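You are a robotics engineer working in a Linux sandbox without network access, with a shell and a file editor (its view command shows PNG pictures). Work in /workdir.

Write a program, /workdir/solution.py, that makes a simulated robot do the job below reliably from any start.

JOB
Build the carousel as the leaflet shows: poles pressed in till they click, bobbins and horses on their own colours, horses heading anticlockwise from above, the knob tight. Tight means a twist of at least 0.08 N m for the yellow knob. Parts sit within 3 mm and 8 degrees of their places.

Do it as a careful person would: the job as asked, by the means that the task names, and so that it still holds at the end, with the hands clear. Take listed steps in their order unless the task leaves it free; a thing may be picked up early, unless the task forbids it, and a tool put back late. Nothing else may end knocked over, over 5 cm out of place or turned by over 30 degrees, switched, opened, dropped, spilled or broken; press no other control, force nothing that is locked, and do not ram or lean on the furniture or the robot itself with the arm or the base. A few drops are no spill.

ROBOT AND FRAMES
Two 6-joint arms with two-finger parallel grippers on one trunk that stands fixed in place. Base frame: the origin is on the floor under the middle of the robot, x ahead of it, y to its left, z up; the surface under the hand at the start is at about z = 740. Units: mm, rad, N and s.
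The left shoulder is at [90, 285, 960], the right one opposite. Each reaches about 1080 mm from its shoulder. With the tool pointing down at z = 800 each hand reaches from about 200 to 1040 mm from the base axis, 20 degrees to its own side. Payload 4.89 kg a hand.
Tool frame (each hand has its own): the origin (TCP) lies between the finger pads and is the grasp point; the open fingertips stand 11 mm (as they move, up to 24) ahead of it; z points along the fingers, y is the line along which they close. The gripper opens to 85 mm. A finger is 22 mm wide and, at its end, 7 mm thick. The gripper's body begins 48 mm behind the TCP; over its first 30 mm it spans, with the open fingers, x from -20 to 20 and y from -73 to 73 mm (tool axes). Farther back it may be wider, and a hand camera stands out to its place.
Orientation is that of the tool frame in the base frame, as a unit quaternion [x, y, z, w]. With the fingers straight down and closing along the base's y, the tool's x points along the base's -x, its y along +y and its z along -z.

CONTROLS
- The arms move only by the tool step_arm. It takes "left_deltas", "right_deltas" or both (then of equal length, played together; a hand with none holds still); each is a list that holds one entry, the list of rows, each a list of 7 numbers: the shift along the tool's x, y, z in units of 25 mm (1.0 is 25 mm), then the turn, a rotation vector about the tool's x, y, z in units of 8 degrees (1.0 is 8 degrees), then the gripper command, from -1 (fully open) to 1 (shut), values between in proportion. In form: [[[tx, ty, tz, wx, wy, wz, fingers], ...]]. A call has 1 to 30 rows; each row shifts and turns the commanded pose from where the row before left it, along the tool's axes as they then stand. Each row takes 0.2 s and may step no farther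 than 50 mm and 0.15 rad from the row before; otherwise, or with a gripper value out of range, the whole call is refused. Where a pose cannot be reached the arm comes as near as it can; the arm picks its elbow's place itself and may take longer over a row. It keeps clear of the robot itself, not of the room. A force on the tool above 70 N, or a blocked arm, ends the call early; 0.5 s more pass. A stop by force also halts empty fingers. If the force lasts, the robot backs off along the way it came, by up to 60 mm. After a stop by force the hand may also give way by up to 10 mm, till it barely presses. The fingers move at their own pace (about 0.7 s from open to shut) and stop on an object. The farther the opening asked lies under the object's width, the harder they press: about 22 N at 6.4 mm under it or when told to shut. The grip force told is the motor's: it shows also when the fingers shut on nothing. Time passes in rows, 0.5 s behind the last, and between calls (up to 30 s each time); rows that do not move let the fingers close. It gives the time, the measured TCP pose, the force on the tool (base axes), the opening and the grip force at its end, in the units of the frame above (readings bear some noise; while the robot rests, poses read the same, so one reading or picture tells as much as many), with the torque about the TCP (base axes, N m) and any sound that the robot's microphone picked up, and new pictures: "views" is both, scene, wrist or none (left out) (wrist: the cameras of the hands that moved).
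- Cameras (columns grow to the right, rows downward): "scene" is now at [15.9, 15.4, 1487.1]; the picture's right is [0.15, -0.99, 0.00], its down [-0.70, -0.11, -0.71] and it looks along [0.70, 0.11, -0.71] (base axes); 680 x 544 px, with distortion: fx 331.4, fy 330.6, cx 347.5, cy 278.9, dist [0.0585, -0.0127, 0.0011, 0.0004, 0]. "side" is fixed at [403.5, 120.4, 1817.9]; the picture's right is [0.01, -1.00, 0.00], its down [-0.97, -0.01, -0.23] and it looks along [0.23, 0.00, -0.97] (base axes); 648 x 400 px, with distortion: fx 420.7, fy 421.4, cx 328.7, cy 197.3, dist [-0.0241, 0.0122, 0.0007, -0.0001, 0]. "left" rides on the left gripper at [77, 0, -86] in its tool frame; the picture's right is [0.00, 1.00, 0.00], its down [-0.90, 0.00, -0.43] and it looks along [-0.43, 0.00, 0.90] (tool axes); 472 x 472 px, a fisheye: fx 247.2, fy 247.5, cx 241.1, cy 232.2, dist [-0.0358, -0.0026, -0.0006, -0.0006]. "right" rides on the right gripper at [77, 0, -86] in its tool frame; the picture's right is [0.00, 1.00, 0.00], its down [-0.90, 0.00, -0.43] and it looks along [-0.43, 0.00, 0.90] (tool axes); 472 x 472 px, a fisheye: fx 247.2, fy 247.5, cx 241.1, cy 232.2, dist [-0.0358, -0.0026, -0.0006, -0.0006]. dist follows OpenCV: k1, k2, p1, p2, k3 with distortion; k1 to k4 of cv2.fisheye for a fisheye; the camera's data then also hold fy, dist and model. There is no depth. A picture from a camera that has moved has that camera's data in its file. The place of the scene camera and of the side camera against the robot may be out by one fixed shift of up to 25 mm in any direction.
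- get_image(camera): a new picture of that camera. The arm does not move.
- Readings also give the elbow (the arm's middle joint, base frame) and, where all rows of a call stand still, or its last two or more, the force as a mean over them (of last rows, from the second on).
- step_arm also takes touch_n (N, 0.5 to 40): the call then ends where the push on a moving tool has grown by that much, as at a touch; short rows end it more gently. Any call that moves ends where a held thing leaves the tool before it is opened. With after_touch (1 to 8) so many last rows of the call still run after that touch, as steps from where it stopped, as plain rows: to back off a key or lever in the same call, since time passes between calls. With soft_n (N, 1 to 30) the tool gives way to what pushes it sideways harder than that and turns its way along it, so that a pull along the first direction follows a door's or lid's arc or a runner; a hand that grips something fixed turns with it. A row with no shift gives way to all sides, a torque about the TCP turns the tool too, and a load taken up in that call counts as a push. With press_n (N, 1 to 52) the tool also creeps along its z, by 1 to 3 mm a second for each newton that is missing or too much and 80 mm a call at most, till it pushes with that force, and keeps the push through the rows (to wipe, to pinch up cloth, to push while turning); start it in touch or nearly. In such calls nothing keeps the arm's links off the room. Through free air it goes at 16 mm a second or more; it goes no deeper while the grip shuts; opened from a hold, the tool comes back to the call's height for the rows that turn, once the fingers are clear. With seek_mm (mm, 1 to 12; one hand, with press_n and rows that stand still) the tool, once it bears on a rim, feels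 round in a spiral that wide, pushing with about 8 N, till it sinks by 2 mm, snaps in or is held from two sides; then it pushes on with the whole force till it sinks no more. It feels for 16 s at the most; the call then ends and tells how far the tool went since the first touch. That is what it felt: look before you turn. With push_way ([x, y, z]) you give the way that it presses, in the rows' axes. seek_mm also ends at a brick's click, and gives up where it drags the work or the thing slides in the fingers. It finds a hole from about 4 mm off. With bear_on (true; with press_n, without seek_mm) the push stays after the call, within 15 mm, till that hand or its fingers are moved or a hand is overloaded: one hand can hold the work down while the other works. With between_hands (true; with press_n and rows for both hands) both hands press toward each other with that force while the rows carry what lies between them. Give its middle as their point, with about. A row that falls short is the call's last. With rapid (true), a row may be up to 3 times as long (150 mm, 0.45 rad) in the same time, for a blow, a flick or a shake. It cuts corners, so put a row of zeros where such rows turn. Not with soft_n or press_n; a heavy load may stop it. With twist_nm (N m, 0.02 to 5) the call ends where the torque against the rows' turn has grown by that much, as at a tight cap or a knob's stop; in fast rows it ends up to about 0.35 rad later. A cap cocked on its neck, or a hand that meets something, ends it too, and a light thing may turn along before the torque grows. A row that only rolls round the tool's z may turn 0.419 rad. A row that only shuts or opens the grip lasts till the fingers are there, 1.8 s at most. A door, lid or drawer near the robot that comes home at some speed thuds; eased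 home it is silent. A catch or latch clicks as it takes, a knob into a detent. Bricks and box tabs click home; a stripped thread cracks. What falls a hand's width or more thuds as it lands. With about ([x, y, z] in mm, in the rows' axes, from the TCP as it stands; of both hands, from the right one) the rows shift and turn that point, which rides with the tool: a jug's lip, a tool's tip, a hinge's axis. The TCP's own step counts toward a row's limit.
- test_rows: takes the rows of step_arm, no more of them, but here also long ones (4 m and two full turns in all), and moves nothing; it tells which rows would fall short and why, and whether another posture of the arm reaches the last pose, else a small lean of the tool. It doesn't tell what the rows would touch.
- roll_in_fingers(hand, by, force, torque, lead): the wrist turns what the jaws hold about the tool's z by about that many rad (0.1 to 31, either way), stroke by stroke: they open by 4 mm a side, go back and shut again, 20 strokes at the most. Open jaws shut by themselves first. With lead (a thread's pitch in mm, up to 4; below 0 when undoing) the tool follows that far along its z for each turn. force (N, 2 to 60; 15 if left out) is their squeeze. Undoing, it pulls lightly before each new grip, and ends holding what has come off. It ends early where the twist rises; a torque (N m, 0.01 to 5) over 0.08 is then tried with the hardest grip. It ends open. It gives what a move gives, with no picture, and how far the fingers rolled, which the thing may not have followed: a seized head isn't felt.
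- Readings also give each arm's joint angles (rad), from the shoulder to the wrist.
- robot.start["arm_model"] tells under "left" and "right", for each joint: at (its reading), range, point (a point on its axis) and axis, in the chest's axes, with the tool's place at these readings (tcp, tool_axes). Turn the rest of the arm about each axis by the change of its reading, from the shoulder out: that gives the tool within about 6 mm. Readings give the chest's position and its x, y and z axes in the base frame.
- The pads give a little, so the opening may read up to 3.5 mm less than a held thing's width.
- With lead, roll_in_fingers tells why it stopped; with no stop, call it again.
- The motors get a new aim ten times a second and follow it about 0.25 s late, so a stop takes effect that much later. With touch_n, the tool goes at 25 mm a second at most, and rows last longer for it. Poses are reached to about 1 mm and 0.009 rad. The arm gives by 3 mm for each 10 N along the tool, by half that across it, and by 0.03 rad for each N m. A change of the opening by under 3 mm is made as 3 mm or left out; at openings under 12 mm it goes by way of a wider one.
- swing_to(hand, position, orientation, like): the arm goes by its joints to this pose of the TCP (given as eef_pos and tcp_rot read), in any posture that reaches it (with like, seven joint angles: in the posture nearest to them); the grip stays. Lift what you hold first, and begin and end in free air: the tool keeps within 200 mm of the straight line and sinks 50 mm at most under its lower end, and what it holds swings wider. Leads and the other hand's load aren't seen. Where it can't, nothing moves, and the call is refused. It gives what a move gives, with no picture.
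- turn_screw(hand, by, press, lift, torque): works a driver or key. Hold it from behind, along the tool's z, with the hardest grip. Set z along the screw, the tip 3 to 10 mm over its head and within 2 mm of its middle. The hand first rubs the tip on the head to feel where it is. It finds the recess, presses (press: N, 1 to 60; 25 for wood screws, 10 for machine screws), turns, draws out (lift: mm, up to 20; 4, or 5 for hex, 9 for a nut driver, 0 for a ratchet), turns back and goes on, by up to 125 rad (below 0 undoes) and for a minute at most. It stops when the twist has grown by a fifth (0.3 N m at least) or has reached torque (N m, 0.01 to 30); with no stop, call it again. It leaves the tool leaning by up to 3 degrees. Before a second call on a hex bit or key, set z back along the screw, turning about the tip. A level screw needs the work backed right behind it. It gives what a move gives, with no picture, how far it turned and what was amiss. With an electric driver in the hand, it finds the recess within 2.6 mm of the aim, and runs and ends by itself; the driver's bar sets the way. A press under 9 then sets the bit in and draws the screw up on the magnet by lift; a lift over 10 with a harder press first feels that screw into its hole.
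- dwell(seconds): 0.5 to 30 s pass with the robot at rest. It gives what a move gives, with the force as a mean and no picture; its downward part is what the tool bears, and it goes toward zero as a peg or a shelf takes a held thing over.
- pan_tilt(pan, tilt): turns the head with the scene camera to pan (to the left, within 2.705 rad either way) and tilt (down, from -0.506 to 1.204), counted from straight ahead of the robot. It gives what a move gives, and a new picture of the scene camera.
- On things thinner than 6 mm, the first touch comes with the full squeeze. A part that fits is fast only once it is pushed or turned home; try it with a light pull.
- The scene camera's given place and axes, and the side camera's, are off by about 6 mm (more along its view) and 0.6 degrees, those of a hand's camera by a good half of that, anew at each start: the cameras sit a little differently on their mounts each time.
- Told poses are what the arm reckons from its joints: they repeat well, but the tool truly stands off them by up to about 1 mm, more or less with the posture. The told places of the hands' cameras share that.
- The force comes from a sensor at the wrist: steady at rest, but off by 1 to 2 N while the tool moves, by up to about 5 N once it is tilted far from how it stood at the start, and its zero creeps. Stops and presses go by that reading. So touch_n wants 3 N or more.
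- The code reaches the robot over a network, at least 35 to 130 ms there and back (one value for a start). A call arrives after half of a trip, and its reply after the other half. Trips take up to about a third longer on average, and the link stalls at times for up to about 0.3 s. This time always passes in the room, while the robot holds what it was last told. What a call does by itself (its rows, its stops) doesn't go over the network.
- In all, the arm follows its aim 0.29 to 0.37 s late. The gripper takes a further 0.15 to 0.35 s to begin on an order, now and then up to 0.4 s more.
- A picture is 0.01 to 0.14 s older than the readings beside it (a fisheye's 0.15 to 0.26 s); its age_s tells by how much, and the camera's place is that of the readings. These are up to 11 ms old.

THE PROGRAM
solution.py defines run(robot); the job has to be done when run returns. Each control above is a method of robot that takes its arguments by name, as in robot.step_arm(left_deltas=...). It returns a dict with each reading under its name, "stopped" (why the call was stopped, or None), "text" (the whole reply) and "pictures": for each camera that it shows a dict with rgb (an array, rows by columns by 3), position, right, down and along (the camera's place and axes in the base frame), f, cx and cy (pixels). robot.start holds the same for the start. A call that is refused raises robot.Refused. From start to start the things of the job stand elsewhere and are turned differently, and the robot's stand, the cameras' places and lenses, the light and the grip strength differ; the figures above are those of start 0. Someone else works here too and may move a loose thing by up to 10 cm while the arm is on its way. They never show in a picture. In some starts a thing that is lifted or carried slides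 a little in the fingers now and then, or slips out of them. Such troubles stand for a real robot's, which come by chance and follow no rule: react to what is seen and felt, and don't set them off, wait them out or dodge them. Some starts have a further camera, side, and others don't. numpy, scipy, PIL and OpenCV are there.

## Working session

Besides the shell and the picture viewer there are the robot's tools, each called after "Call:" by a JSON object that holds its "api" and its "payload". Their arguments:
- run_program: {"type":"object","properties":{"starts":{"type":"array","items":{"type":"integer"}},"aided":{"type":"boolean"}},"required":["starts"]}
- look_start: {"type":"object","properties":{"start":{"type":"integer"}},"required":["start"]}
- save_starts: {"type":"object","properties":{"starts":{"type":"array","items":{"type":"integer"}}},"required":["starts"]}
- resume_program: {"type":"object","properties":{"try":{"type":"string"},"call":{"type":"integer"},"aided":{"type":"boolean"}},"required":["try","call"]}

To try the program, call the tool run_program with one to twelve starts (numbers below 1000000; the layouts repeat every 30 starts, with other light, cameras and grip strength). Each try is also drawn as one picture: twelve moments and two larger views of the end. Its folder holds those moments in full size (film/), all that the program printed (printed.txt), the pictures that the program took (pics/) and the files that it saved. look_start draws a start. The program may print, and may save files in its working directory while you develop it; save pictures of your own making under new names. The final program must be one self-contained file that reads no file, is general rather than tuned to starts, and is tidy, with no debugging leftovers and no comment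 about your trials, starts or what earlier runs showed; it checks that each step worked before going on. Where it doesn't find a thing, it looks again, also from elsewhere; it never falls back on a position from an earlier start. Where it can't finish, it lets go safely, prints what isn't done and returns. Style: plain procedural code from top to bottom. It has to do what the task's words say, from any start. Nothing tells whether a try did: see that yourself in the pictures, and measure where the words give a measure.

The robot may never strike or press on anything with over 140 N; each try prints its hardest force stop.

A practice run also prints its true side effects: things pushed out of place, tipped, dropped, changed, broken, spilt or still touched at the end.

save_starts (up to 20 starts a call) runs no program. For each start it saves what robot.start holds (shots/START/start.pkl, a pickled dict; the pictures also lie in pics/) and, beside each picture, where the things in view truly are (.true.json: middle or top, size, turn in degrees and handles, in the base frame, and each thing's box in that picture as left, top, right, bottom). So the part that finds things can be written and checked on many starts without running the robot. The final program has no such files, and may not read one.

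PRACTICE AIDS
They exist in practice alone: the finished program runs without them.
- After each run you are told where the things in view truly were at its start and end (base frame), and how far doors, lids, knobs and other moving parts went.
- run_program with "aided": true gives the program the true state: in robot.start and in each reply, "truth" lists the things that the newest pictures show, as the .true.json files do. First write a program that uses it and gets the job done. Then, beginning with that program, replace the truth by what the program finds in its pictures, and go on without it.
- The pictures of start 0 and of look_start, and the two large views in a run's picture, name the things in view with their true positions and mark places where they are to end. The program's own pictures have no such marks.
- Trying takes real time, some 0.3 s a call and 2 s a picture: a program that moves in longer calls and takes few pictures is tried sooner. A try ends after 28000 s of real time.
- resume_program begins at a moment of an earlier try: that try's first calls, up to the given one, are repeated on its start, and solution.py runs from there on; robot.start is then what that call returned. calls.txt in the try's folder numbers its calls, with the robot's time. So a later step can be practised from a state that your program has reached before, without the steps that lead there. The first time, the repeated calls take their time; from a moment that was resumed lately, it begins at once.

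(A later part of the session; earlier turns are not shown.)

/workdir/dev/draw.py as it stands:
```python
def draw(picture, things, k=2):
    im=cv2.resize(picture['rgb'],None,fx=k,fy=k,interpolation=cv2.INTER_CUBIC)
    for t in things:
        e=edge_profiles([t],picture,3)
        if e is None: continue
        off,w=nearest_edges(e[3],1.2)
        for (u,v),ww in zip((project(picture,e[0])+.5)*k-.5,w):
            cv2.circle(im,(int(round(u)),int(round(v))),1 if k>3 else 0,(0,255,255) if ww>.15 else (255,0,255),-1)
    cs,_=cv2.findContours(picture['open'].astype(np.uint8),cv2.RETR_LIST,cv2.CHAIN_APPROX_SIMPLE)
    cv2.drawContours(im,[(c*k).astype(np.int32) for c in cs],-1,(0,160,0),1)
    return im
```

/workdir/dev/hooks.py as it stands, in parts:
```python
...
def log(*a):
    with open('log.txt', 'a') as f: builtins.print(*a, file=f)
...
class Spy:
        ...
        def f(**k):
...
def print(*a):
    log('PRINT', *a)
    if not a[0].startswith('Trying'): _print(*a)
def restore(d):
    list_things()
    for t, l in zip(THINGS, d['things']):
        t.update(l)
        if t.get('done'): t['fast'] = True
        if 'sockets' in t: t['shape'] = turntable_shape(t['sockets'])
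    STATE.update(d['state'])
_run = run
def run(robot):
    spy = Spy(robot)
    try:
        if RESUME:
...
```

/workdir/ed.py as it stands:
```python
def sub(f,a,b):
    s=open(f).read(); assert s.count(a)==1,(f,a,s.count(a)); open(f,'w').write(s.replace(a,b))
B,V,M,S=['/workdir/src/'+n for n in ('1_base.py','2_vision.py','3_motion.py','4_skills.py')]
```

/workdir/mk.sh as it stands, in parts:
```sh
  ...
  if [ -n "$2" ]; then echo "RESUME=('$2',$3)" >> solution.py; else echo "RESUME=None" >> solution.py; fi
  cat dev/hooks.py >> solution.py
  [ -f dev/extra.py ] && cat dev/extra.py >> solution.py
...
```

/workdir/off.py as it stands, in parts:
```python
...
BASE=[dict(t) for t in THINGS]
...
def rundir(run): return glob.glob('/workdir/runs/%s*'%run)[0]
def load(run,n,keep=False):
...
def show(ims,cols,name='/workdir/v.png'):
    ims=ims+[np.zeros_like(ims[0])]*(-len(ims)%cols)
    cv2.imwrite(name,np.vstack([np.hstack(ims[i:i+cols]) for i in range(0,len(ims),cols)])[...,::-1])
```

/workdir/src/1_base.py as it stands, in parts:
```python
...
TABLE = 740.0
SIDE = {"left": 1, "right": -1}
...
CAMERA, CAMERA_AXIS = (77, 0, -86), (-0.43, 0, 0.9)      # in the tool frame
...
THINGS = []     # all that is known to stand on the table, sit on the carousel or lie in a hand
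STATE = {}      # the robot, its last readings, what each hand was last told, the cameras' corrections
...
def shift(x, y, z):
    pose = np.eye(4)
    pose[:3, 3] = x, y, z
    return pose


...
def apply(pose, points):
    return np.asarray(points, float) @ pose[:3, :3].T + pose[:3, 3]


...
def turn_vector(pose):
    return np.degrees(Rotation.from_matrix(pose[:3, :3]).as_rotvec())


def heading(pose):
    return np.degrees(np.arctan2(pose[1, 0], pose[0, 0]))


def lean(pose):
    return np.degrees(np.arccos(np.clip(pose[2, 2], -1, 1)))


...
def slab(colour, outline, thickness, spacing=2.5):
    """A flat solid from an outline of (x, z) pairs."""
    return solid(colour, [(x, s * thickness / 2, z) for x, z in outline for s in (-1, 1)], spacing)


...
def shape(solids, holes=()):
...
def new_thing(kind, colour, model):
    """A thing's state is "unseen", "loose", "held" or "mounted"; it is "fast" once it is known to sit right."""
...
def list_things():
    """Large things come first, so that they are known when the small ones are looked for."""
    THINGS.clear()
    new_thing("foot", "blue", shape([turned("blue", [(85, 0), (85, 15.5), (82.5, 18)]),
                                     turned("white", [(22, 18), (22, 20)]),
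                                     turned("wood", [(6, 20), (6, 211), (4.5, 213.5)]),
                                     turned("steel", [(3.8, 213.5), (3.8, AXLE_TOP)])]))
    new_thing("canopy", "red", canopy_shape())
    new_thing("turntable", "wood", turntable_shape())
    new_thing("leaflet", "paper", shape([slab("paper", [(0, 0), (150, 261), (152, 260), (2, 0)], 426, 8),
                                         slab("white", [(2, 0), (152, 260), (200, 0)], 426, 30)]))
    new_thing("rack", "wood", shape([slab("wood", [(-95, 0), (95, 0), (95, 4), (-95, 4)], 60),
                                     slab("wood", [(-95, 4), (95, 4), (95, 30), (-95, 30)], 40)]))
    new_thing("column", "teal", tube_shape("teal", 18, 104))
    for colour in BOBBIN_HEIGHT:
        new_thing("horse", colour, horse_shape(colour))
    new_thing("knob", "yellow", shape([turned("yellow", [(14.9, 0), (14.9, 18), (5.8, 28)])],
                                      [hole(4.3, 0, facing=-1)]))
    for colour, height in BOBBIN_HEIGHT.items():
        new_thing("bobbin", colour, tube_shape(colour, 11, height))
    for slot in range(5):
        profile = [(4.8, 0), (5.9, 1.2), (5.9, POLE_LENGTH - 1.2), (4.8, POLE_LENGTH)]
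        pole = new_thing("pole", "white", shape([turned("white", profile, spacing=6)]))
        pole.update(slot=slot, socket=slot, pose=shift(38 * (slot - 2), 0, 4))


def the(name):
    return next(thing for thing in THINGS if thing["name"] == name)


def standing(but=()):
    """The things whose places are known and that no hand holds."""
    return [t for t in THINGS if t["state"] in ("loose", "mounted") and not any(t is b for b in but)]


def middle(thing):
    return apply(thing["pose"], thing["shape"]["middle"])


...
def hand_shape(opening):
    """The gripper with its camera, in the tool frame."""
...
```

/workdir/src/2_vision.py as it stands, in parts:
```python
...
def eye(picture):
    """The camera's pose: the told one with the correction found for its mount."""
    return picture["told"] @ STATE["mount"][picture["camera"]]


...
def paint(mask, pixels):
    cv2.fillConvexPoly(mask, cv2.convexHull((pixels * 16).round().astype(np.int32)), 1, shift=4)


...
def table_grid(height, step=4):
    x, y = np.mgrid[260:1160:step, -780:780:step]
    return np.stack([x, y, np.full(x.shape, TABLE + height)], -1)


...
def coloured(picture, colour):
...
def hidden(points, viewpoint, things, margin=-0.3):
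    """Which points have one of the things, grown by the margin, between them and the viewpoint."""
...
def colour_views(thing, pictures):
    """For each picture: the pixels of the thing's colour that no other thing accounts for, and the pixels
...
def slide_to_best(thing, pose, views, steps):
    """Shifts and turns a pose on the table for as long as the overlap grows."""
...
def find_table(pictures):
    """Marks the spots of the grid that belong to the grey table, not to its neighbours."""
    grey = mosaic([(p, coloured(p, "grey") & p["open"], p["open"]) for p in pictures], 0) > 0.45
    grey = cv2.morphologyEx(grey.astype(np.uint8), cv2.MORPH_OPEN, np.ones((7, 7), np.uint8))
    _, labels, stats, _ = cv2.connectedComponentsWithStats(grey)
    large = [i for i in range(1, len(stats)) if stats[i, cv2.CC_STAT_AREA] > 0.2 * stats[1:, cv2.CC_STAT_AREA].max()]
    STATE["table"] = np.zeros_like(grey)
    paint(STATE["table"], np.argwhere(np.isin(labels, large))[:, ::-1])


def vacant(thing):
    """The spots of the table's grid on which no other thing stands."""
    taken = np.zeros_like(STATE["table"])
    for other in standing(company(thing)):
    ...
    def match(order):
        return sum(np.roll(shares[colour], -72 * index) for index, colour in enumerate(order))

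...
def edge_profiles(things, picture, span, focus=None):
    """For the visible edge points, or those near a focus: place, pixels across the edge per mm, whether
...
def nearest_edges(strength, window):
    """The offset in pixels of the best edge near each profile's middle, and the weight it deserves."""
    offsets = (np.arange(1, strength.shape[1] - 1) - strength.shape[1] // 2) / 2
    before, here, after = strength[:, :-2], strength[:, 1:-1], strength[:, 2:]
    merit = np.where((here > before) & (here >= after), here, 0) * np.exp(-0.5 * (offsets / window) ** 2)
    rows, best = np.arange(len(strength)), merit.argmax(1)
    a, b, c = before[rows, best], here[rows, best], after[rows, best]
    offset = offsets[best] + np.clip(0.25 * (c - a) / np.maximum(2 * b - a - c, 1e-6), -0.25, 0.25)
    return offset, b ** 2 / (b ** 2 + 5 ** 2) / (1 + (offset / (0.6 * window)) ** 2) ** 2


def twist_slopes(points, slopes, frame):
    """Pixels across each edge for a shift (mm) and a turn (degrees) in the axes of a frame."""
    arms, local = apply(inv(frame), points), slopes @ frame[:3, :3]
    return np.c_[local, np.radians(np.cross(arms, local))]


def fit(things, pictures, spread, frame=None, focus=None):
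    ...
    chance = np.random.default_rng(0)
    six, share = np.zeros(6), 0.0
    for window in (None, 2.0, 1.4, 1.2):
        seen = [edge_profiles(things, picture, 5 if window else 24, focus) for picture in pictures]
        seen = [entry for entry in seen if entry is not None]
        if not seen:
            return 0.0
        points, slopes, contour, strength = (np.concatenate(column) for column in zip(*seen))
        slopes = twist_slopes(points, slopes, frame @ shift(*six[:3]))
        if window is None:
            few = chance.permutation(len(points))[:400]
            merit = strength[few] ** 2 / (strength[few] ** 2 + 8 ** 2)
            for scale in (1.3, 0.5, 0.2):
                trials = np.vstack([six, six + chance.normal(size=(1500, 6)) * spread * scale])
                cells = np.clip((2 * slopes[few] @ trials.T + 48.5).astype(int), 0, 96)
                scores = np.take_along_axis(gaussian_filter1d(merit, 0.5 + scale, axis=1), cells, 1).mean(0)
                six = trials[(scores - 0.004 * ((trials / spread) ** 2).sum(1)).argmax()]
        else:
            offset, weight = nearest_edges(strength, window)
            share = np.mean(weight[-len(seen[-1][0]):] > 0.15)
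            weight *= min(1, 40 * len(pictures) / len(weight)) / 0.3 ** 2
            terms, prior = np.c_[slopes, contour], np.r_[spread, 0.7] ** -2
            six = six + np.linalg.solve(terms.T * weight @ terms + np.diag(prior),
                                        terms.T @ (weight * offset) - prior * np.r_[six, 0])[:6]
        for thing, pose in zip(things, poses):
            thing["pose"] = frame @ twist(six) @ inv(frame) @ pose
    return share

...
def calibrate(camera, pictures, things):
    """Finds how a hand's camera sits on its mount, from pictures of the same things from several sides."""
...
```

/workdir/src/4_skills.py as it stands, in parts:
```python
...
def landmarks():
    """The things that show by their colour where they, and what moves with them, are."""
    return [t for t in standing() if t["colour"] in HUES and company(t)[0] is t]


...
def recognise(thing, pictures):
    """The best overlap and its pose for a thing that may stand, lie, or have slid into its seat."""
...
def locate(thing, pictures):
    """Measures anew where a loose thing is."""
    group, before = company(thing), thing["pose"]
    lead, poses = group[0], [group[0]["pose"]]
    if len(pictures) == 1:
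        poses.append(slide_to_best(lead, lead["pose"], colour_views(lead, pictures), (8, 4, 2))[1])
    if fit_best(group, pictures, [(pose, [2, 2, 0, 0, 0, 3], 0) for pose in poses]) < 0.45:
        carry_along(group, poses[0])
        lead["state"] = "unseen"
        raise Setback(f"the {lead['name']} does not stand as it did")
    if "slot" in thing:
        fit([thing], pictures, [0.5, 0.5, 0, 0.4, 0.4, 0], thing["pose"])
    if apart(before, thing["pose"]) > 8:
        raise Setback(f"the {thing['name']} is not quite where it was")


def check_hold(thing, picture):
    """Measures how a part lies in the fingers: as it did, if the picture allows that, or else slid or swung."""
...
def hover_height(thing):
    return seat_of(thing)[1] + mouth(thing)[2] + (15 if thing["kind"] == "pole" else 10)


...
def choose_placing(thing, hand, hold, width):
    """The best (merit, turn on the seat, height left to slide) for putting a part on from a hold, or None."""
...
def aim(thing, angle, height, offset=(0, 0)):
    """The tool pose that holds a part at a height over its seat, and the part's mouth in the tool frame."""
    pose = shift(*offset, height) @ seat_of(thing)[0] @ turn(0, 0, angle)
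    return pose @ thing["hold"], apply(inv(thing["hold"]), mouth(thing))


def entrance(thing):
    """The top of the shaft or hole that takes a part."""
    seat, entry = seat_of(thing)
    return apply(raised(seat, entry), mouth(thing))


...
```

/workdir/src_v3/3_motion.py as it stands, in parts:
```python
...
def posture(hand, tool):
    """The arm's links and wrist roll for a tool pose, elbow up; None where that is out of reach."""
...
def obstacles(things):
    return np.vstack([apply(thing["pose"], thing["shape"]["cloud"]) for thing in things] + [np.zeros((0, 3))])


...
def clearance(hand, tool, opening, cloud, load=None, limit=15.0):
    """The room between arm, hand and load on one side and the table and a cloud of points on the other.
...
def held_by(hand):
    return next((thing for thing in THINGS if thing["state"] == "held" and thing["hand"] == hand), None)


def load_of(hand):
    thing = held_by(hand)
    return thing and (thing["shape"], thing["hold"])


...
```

View /workdir/v.png

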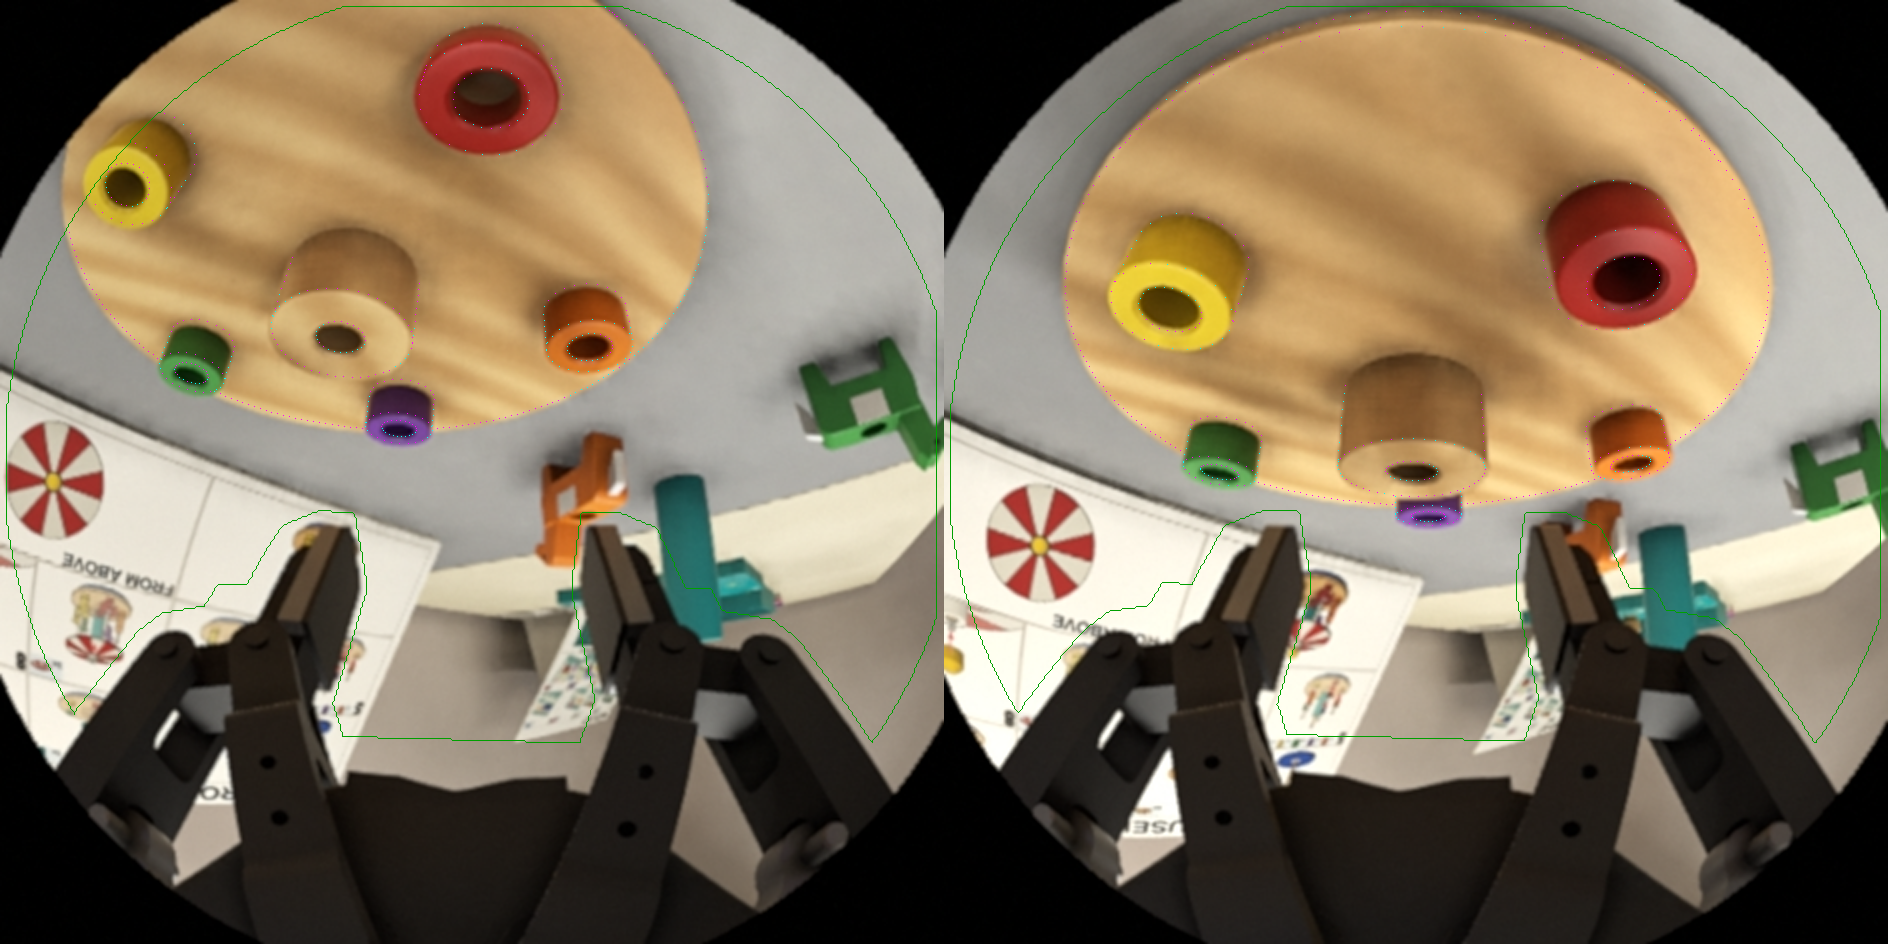

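View /workdir/runs/020_start7/film.png

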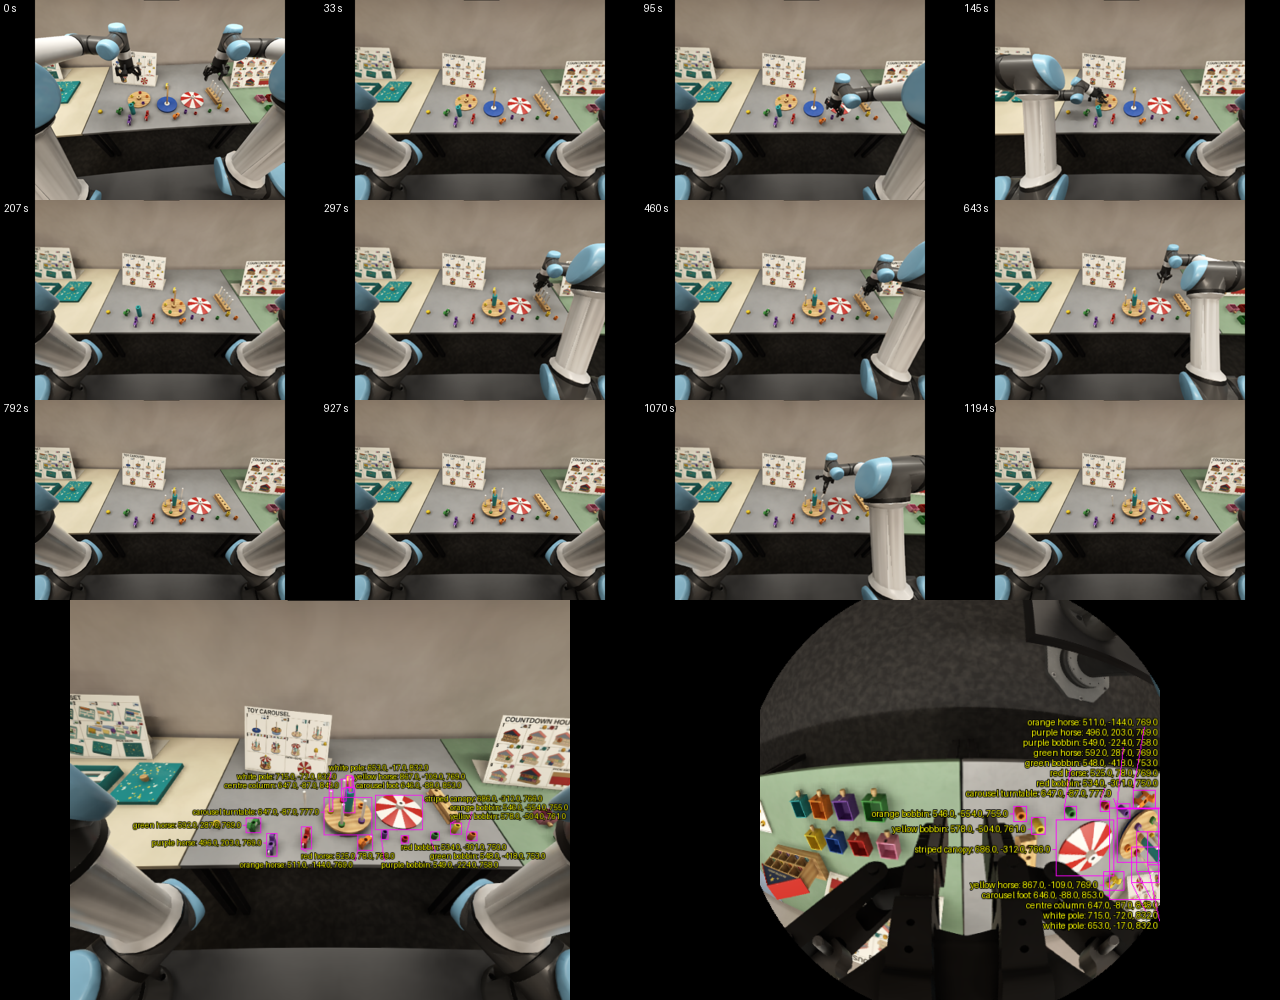

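```bash
cd /workdir && cat > t3.py <<'EOF'
from off import *
import os
ims=[]
for run in ('019_start0','019_start1','019_start2','020_start3','020_start4','020_start6','020_start7','020_start8','020_start10','016_start5','016_start11','016_start19','016_start21','016_start25','017_start12','017_start13'):
    ns=sorted(int(f[:-4]) for f in os.listdir(rundir(run)+'/snap') if f[0].isdigit())
    load(run,ns[16]); P=[load(run,n,True) for n in ns[:9]]
    L=the('leaflet'); L['colour']='paper'
    V=[(p,coloured(p,'paper')&p['open'],p['open']) for p in P]
    g=table_grid(0); row=g[160][STATE['table'][160]>0][:,1]
    out=[]
    for e,s in ((row.max(),1),(row.min(),-1)):
        sc,p=max((slide_to_best(L,shift(x,e+s*y,740),V,(32,16,8)) for x in (850,950) for y in (220,450)),key=lambda r:r[0])
        c=apply(p,[0,-s*213,0]); out.append('%.2f corner x %.0f beyond %.0f head %.0f'%(sc,c[0],s*(c[1]-e),heading(p)))
    print(run,'edges',row.max(),row.min(),'front %.0f'%g[STATE['table']>0][:,0].min(),'own',L['pose'][:2,3].round(),'%.0f'%heading(L['pose']),'|',' | '.join(out))
    if len(ims)<6: ims.append(P[0]['rgb'][100:380])
show(ims,2)
EOF
python3 t3.py
```

```text
019_start0 edges 676.0 -528.0 front 480 own [954. 340.] 12 | 0.37 corner x 1025 beyond 355 head -11 | 0.43 corner x 848 beyond 35 head 6
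019_start1 edges 516.0 -680.0 front 432 own [916. 202.] 6 | 0.40 corner x 1058 beyond 406 head -2 | 0.47 corner x 787 beyond 24 head 9
019_start2 edges 616.0 -580.0 front 428 own [877. 303.] -6 | 0.40 corner x 962 beyond 366 head -19 | 0.46 corner x 795 beyond 29 head 4
020_start3 edges 660.0 -540.0 front 424 own [913. 269.] -18 | 0.33 corner x 802 beyond -73 head 0 | 0.43 corner x 806 beyond 29 head 0
020_start4 edges 656.0 -540.0 front 476 own [1017.  236.] 12 | 0.32 corner x 1075 beyond 367 head -4 | 0.45 corner x 855 beyond 23 head -0
020_start6 edges 660.0 -536.0 front 376 own [888. 354.] -11 | 0.37 corner x 924 beyond 402 head -17 | 0.47 corner x 759 beyond 29 head -0
020_start7 edges 512.0 -688.0 front 424 own [935. 210.] -13 | 0.37 corner x 1043 beyond 408 head -13 | 0.47 corner x 795 beyond 20 head 6
020_start8 edges 512.0 -696.0 front 480 own [925. 139.] -1 | 0.36 corner x 846 beyond -14 head -4 | 0.46 corner x 866 beyond 39 head 0
020_start10 edges 464.0 -732.0 front 480 own [977. 154.] -4 | 0.33 corner x 1010 beyond 467 head -24 | 0.46 corner x 843 beyond 22 head 9
016_start5 edges 468.0 -736.0 front 376 own [929.  80.] 6 | 0.39 corner x 1003 beyond 400 head -2 | 0.40 corner x 715 beyond 7 head 26
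016_start11 edges 584.0 -632.0 front 324 own [793. 137.] 5 | 0.58 corner x 804 beyond 6 head 91 | 0.39 corner x 682 beyond 23 head 17
016_start19 edges 560.0 -648.0 front 432 own [937. 218.] 8 | 0.36 corner x 984 beyond 346 head -9 | 0.46 corner x 799 beyond 26 head 2
016_start21 edges 460.0 -740.0 front 532 own [729. 480.] 88 | 0.58 corner x 591 beyond -31 head 13 | 0.42 corner x 897 beyond 36 head 6
016_start25 edges 560.0 -640.0 front 528 own [740. 580.] 90 | 0.45 corner x 627 beyond -64 head 4 | 0.45 corner x 904 beyond 28 head 2
017_start12 edges 612.0 -584.0 front 428 own [957. 296.] -21 | 0.34 corner x 802 beyond -57 head 0 | 0.42 corner x 795 beyond 36 head 9
017_start13 edges 624.0 -584.0 front 528 own [993. 289.] 9 | 0.46 corner x 657 beyond -110 head 26 | 0.40 corner x 903 beyond 23 head 4
```

View /workdir/v.png

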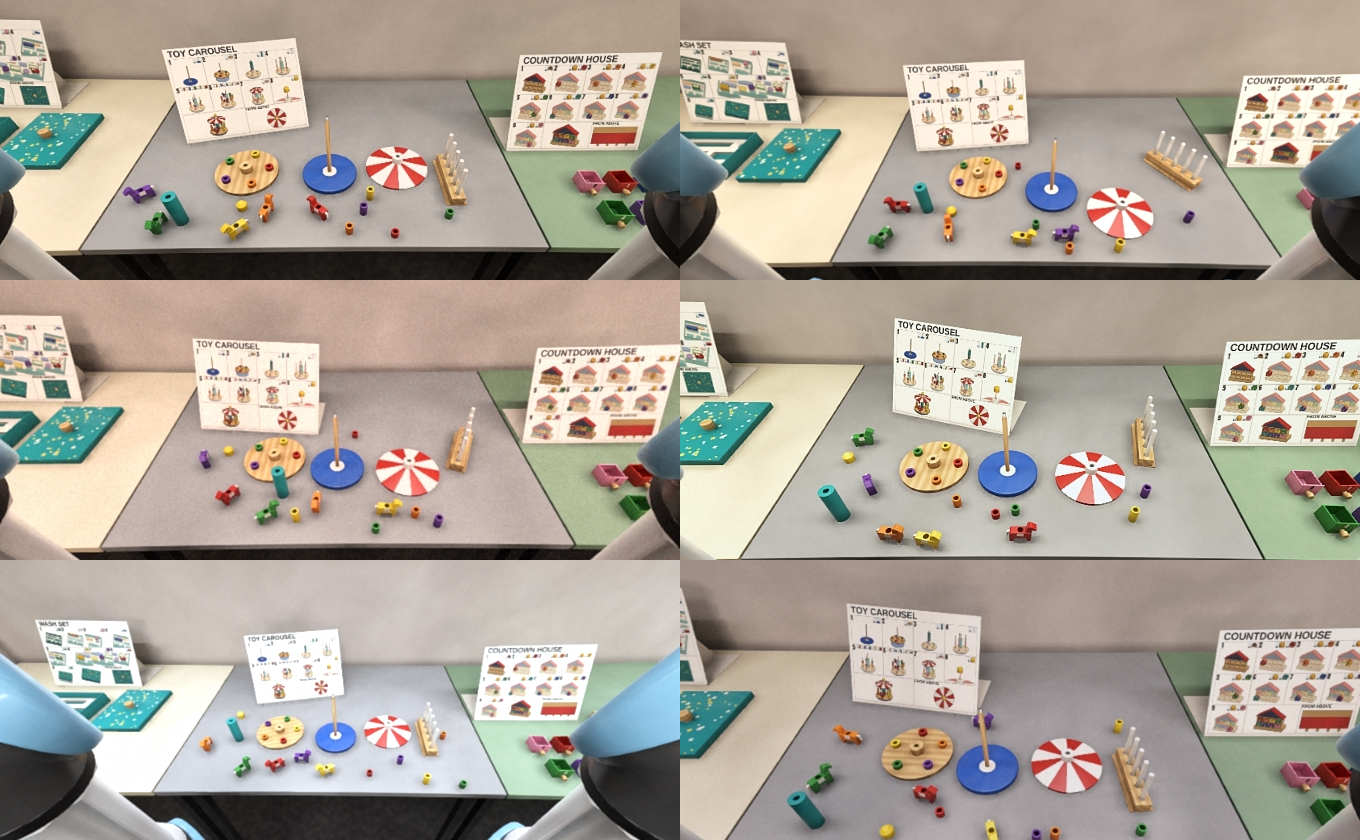

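```bash
cd /workdir && cat > e.py <<'EOF'
from ed import *
sub(B,'''        pole.update(slot=slot, socket=slot, pose=shift(38 * (slot - 2), 0, 4))
''','''        pole.update(slot=slot, socket=slot, pose=shift(38 * (slot - 2), 0, 4))
    for pose in STATE["neighbours"]:        # room for the leaflets on the tables to either side
        room = shape([slab("paper", [(0, 0), (150, 275), (400, 275), (400, 0)], 500, 10)])
        new_thing("neighbour", "paper", room).update(state="loose", pose=pose)
''')
sub(V,'''    paint(STATE["table"], np.argwhere(np.isin(labels, large))[:, ::-1])
''','''    paint(STATE["table"], np.argwhere(np.isin(labels, large))[:, ::-1])
    spots = table_grid(0)[STATE["table"] > 0]
    half_way = spots[:, 0].min() + 356
    across = spots[spots[:, 0] == half_way, 1]
    STATE["neighbours"] = [shift(half_way, across.max() + 262, TABLE), shift(half_way, across.min() - 262, TABLE)]
''')
sub(V,'''"""Marks the spots of the grid that belong to the grey table, not to its neighbours."""''','''"""Marks the spots of the grid that belong to the grey table, and where the far halves of its neighbours begin."""''')
sub('off.py','''list_things()
BASE''','''STATE['neighbours']=[np.eye(4)]*2
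list_things()
BASE''')
sub('off.py','''        STATE.update(d['state'])
''','''        STATE.update(d['state'])
        if 'table' in STATE:
            spots = table_grid(0)[STATE["table"] > 0]; hw = spots[:, 0].min() + 356; ac = spots[spots[:, 0] == hw, 1]
            THINGS[-2]['pose'],THINGS[-1]['pose']=shift(hw, ac.max() + 262, TABLE), shift(hw, ac.min() - 262, TABLE)
''')
sub('dev/hooks.py','''def restore(d):
''','''def restore(d):
    STATE.update(d['state'])
''')
EOF
python3 e.py; cat >> off.py <<'EOF'
import os,re,time
def snaps(run): return sorted(int(f[:-4]) for f in os.listdir(rundir(run)+'/snap') if f[0].isdigit())
def after(run,word,k=0):
    L=open(rundir(run)+'/log.txt').read().split('\n'); i=[i for i,l in enumerate(L) if word in l][k]
    n0=next(int(m[1]) for l in L[i::-1] if (m:=re.match(r'#(\d+)',l)))
    return [n for n in snaps(run) if n>n0]
def tint(v):
    p,m,u=v; q=dict(p); im=p['rgb'].copy(); im[m]=(im[m]*[1,.3,.3]).astype(np.uint8); im[~u]=(im[~u]*[.6,.6,1]).astype(np.uint8); q['rgb']=im; return q
EOF
cat > t2.py <<'EOF'
from off import *
ims=[]
for run in ('020_start3','020_start6','020_start7'):
    P=[load(run,n) for n in after(run,'slipped')[:3]]
    t=[t for t in THINGS if t['state']=='unseen'][0]
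    V=colour_views(t,P)
    sc,t['pose']=recognise(t,P); print(sc,middle(t),lean(t['pose']))
    for v in V: ims.append(draw(tint(v),[t],1))
show(ims,3)
EOF
python3 t2.py
```

```text
0.7554002541296061 [ 841.   -276.98  800.4 ] 0.0
0.8162230671736375 [ 784.99 -191.87  800.4 ] 0.0
0.5834454912516823 [ 775.  -167.   800.4] 0.0
```

View /workdir/v.png

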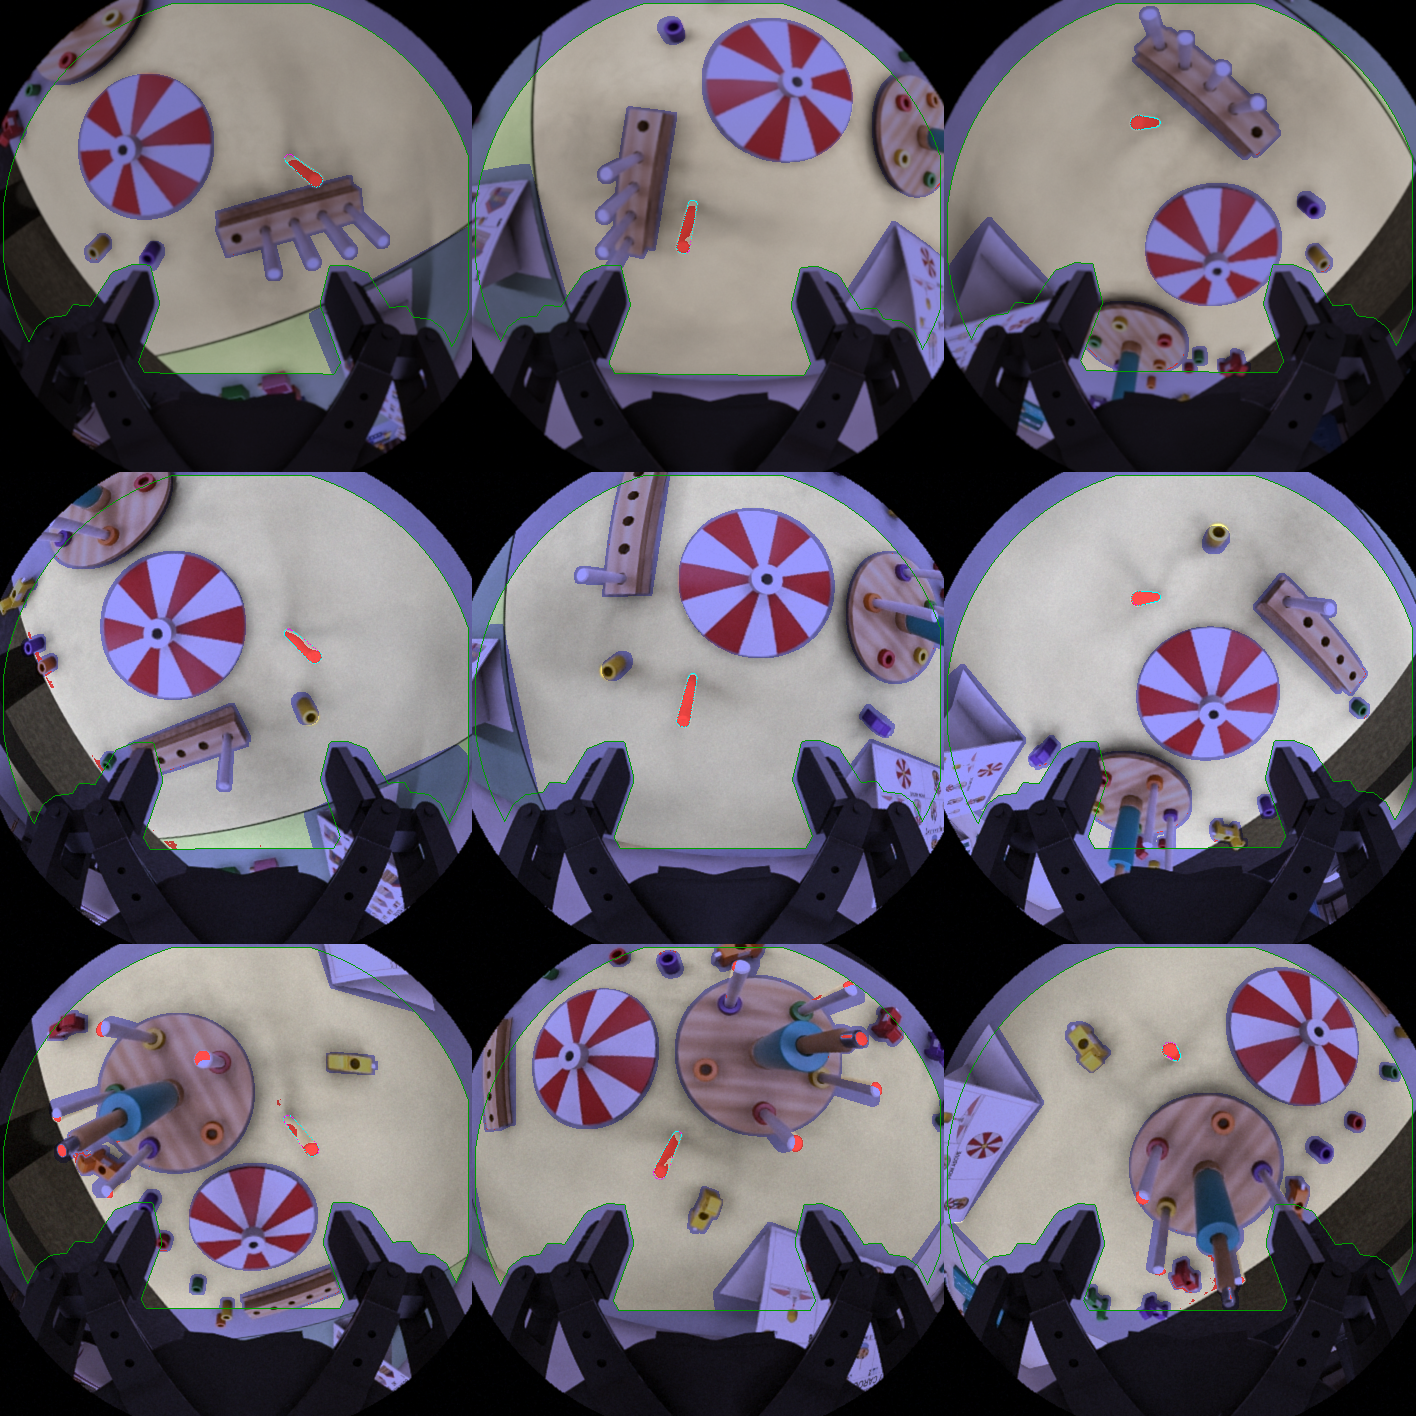

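```bash
cd /workdir && grep -h calib runs/020_start7/log.txt; grep "fit turntable mounted" runs/020_start7/log.txt | cut -c1-160| tail -4; cat > t4.py <<'EOF'
from off import *
import off
def six(m): return np.r_[m[:3,3],turn_vector(m)]
for run in sys.argv[1:]:
    ns=snaps(run); load(run,ns[15]); P=[load(run,n,True) for n in ns[:15]]
    for h in SIDE:
        Q=[p for p in P if p['camera']==h]; T=[t for t in landmarks() if t['kind']!='rack']
        def q():
            o=[]
            for p in Q:
                s=[edge_profiles([t],p,5) for t in T]; s=[x for x in s if x]
                a,b=nearest_edges(np.concatenate([x[3] for x in s]),1.2); o.append(np.mean(b>.15))
            return np.array(o)
        print(run,h,six(STATE['mount'][h]),q())
        for k in range(2): calibrate(h,Q,T)
        print('     again    ',six(STATE['mount'][h]),q())
EOF
python3 t4.py 020_start10 020_start7 020_start3 019_start0
```

```text
   calib left [ 0.5  2.5 -2.1] [ 2.4 -2.4  2.1] dt 9.4
   calib right [-0.5  3.6  8.8] [-1.7  0.3  0.2] dt 11.3
   calib right [-0.4  3.6  9.1] [-1.7  0.1  0.3] dt 8.1
   calib left [ 0.3  2.1 -2.1] [ 2.  -2.2  1.4] dt 6.3
   fit turntable mounted 5 pics [210] share 0.85 moved [ 0.  -0.5  0.3] [-0.   0.  -0.4] at [645.4 -88.6 759.8] lean 0.0 TRUE-err [-0.6 -0.6  0.8] tilt 0
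   fit turntable mounted 5 pics [210, 213] share 0.87 moved [0.2 0.1 0.4] [-0.  0.  0.] at [645.3 -88.7 759.9] lean 0.0 TRUE-err [-0.7 -0.7  0.9] tilt 0
   fit turntable mounted 6 pics [245] share 0.90 moved [0.4 0.2 0.4] [-0.  -0.   0.2] at [645.5 -88.6 759.9] lean 0.0 TRUE-err [-0.5 -0.6  0.9] tilt 0
   fit turntable mounted 6 pics [245, 248] share 0.82 moved [-0.   0.2  0.6] [-0. -0. -0.] at [645.5 -88.7 760.1] lean 0.0 TRUE-err [-0.5 -0.7  1.1] tilt 0
020_start10 left [-0.15 -1.76 -0.8   0.25 -0.09  0.17] [0.89 0.9  0.88 0.86 0.88 0.83 0.81]
     again     [-0.15 -1.76 -0.8   0.24 -0.09  0.18] [0.92 0.91 0.9  0.88 0.88 0.83 0.87]
020_start10 right [ 4.91  0.22  6.25 -0.2  -0.36  0.11] [0.61 0.49 0.76 0.43 0.46 0.47 0.32]
     again     [ 4.88  0.18  6.22 -0.21 -0.36  0.11] [0.83 0.83 0.86 0.73 0.86 0.79 0.83]
020_start7 left [ 0.28  2.07 -2.1   0.2  -0.22  0.14] [0.92 0.92 0.9  0.92 0.83 0.85 0.88]
     again     [ 0.29  2.06 -2.09  0.2  -0.22  0.14] [0.92 0.92 0.9  0.92 0.83 0.85 0.88]
020_start7 right [-0.44  3.56  9.13 -0.17  0.01  0.03] [0.68 0.59 0.61 0.56 0.41 0.49 0.36]
     again     [-0.46  3.56  9.13 -0.17  0.01  0.03] [0.92 0.93 0.96 0.91 0.88 0.86 0.86]
020_start3 left [-1.7  -0.72  3.07 -0.18  0.08  0.07] [0.77 0.86 0.86 0.83 0.74 0.81 0.75]
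     again     [-1.7  -0.72  3.04 -0.19  0.08  0.07] [0.77 0.86 0.86 0.83 0.73 0.81 0.75]
020_start3 right [ 0.64  1.21  9.54  0.01  0.16 -0.26] [0.6  0.55 0.42 0.33 0.19 0.26 0.26]
     again     [ 0.62  1.17  9.58  0.01  0.16 -0.25] [0.9  0.89 0.97 0.89 0.94 0.92 0.9 ]
019_start0 left [ 1.68  0.94  0.3  -0.05  0.27  0.08] [0.89 0.9  0.89 0.9  0.86 0.86 0.87]
     again     [ 1.72  0.74  0.46 -0.06  0.26  0.08] [0.9  0.9  0.9  0.9  0.86 0.87 0.86]
019_start0 right [-4.53  1.2  -5.18  0.04  0.2   0.1 ] [0.79 0.86 0.77 0.74 0.47 0.51 0.59]
     again     [-4.54  1.19 -5.15  0.04  0.2   0.1 ] [0.86 0.89 0.93 0.92 0.91 0.83 0.88]
```

```bash
cd /workdir && cat > t5.py <<'EOF'
from off import *
import off,collections
R=collections.defaultdict(list)
_fb=off.fit_best
def fb(*a,**k):
    global SH; SH=_fb(*a,**k); return SH
off.fit_best=fb
def err(t,p):
    c=[np.array(x['centre']) for x in p['truth'] if t['name'] in x['name']]
    e=min((middle(t)-x for x in c),key=norm) if c else np.full(3,np.nan)
    return e if norm(e)<20 else np.full(3,np.nan)
for run in sys.argv[1:]:
    L=open(rundir(run)+'/log.txt').read()
    for name,a,b in re.findall(r'fit (.*) loose 1 pics \[(\d+), (\d+)\]',L):
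        if name=='pole': continue
        P=[load(run,int(a)),load(run,int(b))]; t=the(name)
        try: locate(t,P)
        except Setback as e: print(run,b,e,'%.2f'%SH); continue
        R['loose '+t['kind']].append([SH,*err(t,P[1])])
    for name,a in dict.fromkeys(re.findall(r'fit (.*) held 1 pics \[(\d+)\]',L)):
        p=load(run,int(a)); t=held_by(p['camera']); b=t['pose']; check_hold(t,p)
        R['held '+t['kind']].append([SH,*err(t,p)])
for k,v in sorted(R.items()):
    v=np.array(v); print(k,len(v),'share min %.2f mean %.2f'%(v[:,0].min(),v[:,0].mean()),'rms',np.sqrt(np.nanmean(v[:,1:]**2,0)),'max',np.nanmax(abs(v[:,1:]),0))
EOF
RUNS="020_start10 020_start4 020_start6 020_start8 019_start2"; python3 t5.py $RUNS 2>/dev/null; cat > e.py <<'EOF'
from ed import *
sub(V,'''np.exp(-0.5 * (offsets / window) ** 2)''','''np.exp(-0.5 * np.outer(1 / window, offsets) ** 2)''')
sub(V,'''        slopes = twist_slopes(points, slopes, frame @ shift(*six[:3]))
''','''        nearness = np.clip(norm(slopes, axis=1) / 1.4, 1, 2.5)
        slopes = twist_slopes(points, slopes, frame @ shift(*six[:3]))
''')
sub(V,'''            offset, weight = nearest_edges(strength, window)
            share =''','''            offset, weight = nearest_edges(strength, window * nearness)
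            share =''')
sub(S,'''[(pose, [2, 2, 0, 0, 0, 3], 0) for pose in poses]''','''[(pose, [2, 2, 0.3, 0, 0, 3], 0) for pose in poses]''')
EOF
python3 e.py; echo; python3 t5.py $RUNS 2>/dev/null
```

```text
020_start10 56 the turntable does not stand as it did 0.31
020_start10 85 the turntable does not stand as it did 0.36
020_start10 114 the turntable does not stand as it did 0.32
020_start10 143 the turntable does not stand as it did 0.35
020_start10 172 the turntable does not stand as it did 0.30
020_start10 201 the turntable does not stand as it did 0.31
020_start10 230 the turntable does not stand as it did 0.37
020_start10 259 the turntable does not stand as it did 0.28
019_start2 745 the knob does not stand as it did 0.37
held bobbin 36 share min 0.67 mean 0.87 rms [0.89 0.76 0.77] max [1.79 1.65 1.94]
held canopy 6 share min 0.92 mean 0.94 rms [0.83 0.57 0.58] max [1.11 0.78 1.35]
held column 8 share min 0.71 mean 0.81 rms [0.94 0.98 0.56] max [1.48 1.47 1.05]
held horse 32 share min 0.56 mean 0.77 rms [1.03 1.09 1.44] max [3.07 2.17 2.71]
held knob 7 share min 0.32 mean 0.80 rms [nan nan nan] max [nan nan nan]
held pole 42 share min 0.82 mean 0.98 rms [0.65 0.65 1.01] max [1.23 1.3  1.85]
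held turntable 9 share min 0.67 mean 0.73 rms [1.   1.18 0.56] max [1.56 1.75 1.06]
loose bobbin 21 share min 0.65 mean 0.87 rms [0.71 0.53 0.35] max [1.22 1.21 1.  ]
loose canopy 3 share min 0.78 mean 0.91 rms [0.52 0.41 0.  ] max [0.8  0.62 0.  ]
loose column 5 share min 0.77 mean 0.84 rms [0.79 0.67 0.45] max [1.48 0.93 1.  ]
loose foot 4 share min 1.00 mean 1.00 rms [1.71 0.87 0.87] max [2.78 1.14 1.17]
loose horse 17 share min 0.55 mean 0.78 rms [1.12 1.01 0.69] max [2.26 2.19 1.5 ]
loose knob 5 share min 0.45 mean 0.88 rms [nan nan nan] max [nan nan nan]
loose turntable 4 share min 0.76 mean 0.78 rms [1.22 0.89 0.  ] max [1.4  1.52 0.  ]

held bobbin 36 share min 0.80 mean 0.92 rms [0.9  0.78 0.8 ] max [1.79 1.73 2.03]
held canopy 6 share min 0.97 mean 0.98 rms [0.84 0.57 0.59] max [1.13 0.78 1.36]
held column 8 share min 0.80 mean 0.89 rms [0.91 0.96 0.54] max [1.52 1.41 1.09]
held horse 32 share min 0.74 mean 0.88 rms [1.03 1.06 1.44] max [2.92 2.14 2.73]
held knob 7 share min 0.42 mean 0.89 rms [nan nan nan] max [nan nan nan]
held pole 42 share min 0.84 mean 0.98 rms [0.64 0.66 1.  ] max [1.23 1.3  1.85]
held turntable 9 share min 0.85 mean 0.88 rms [0.99 1.18 0.61] max [1.52 1.74 1.13]
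loose bobbin 21 share min 0.77 mean 0.93 rms [0.72 0.53 0.54] max [1.3  1.25 1.32]
loose canopy 3 share min 0.98 mean 0.98 rms [0.54 0.42 0.53] max [0.8  0.62 0.85]
loose column 5 share min 0.80 mean 0.86 rms [0.85 0.67 0.79] max [1.54 0.91 1.6 ]
loose foot 4 share min 1.00 mean 1.00 rms [1.68 0.86 1.1 ] max [2.77 1.15 1.54]
loose horse 17 share min 0.60 mean 0.85 rms [1.1  0.94 0.53] max [1.98 1.75 1.67]
loose knob 6 share min 0.58 mean 0.87 rms [nan nan nan] max [nan nan nan]
loose turntable 12 share min 0.76 mean 0.81 rms [1.11 0.57 0.73] max [1.41 1.52 0.98]
```

```bash
cd /workdir && cat > t2.py <<'EOF'
from off import *
p=load('020_start7',491)
d=pickle.load(open(rundir('020_start7')+'/snap/state496.pkl','rb'))
for t,l in zip(THINGS,d['things']): t.update(l)
t=held_by('right'); hand='right'
pl=choose_placing(t,hand,t['hold'],t['width']); print(pl)
tool=aim(t,pl[1],hover_height(t)+10)[0]; target=entrance(t); print(tool,target,{k:v for k,v in posture(hand,tool).items() if k!='links'})
cloud=obstacles(standing())
for h in (0,30,60,120,240):
  for dx in (-60,0,60):
    v=shift(dx,0,h)@tool
    print(h,dx,round(clearance(hand,v,12,cloud,load_of(hand))),hidden(np.array([target]),apply(v,CAMERA),[{'shape':hand_shape(12),'pose':v}],6),hidden(np.array([target]),apply(v,CAMERA),[dict(t,pose=v@inv(t['hold']))],6),end=' | ')
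  print()
EOF
python3 t2.py
```

```text
(np.float64(17.276540448680485), 100, 0)
[[  -0.2     0.82   -0.53  687.76]
 [   0.28    0.57    0.77 -171.2 ]
 [   0.94    0.     -0.34  919.57]
 [   0.      0.      0.      1.  ]] [ 674.79 -152.45  786.28] {'roll': np.float64(22.080306268582138), 'stretch': np.float64(710.498860126541), 'spare': np.float64(101.50113987345901)}
0 -60 15 [ True] [False] | 0 0 15 [ True] [ True] | 0 60 15 [ True] [False] | 
30 -60 15 [ True] [False] | 30 0 15 [ True] [False] | 30 60 15 [ True] [False] | 
60 -60 15 [ True] [False] | 60 0 15 [ True] [False] | 60 60 15 [ True] [False] | 
120 -60 15 [ True] [False] | 120 0 15 [ True] [False] | 120 60 13 [ True] [False] | 
240 -60 15 [ True] [False] | 240 0 15 [ True] [False] | 240 60 -99 [ True] [False] | 
```

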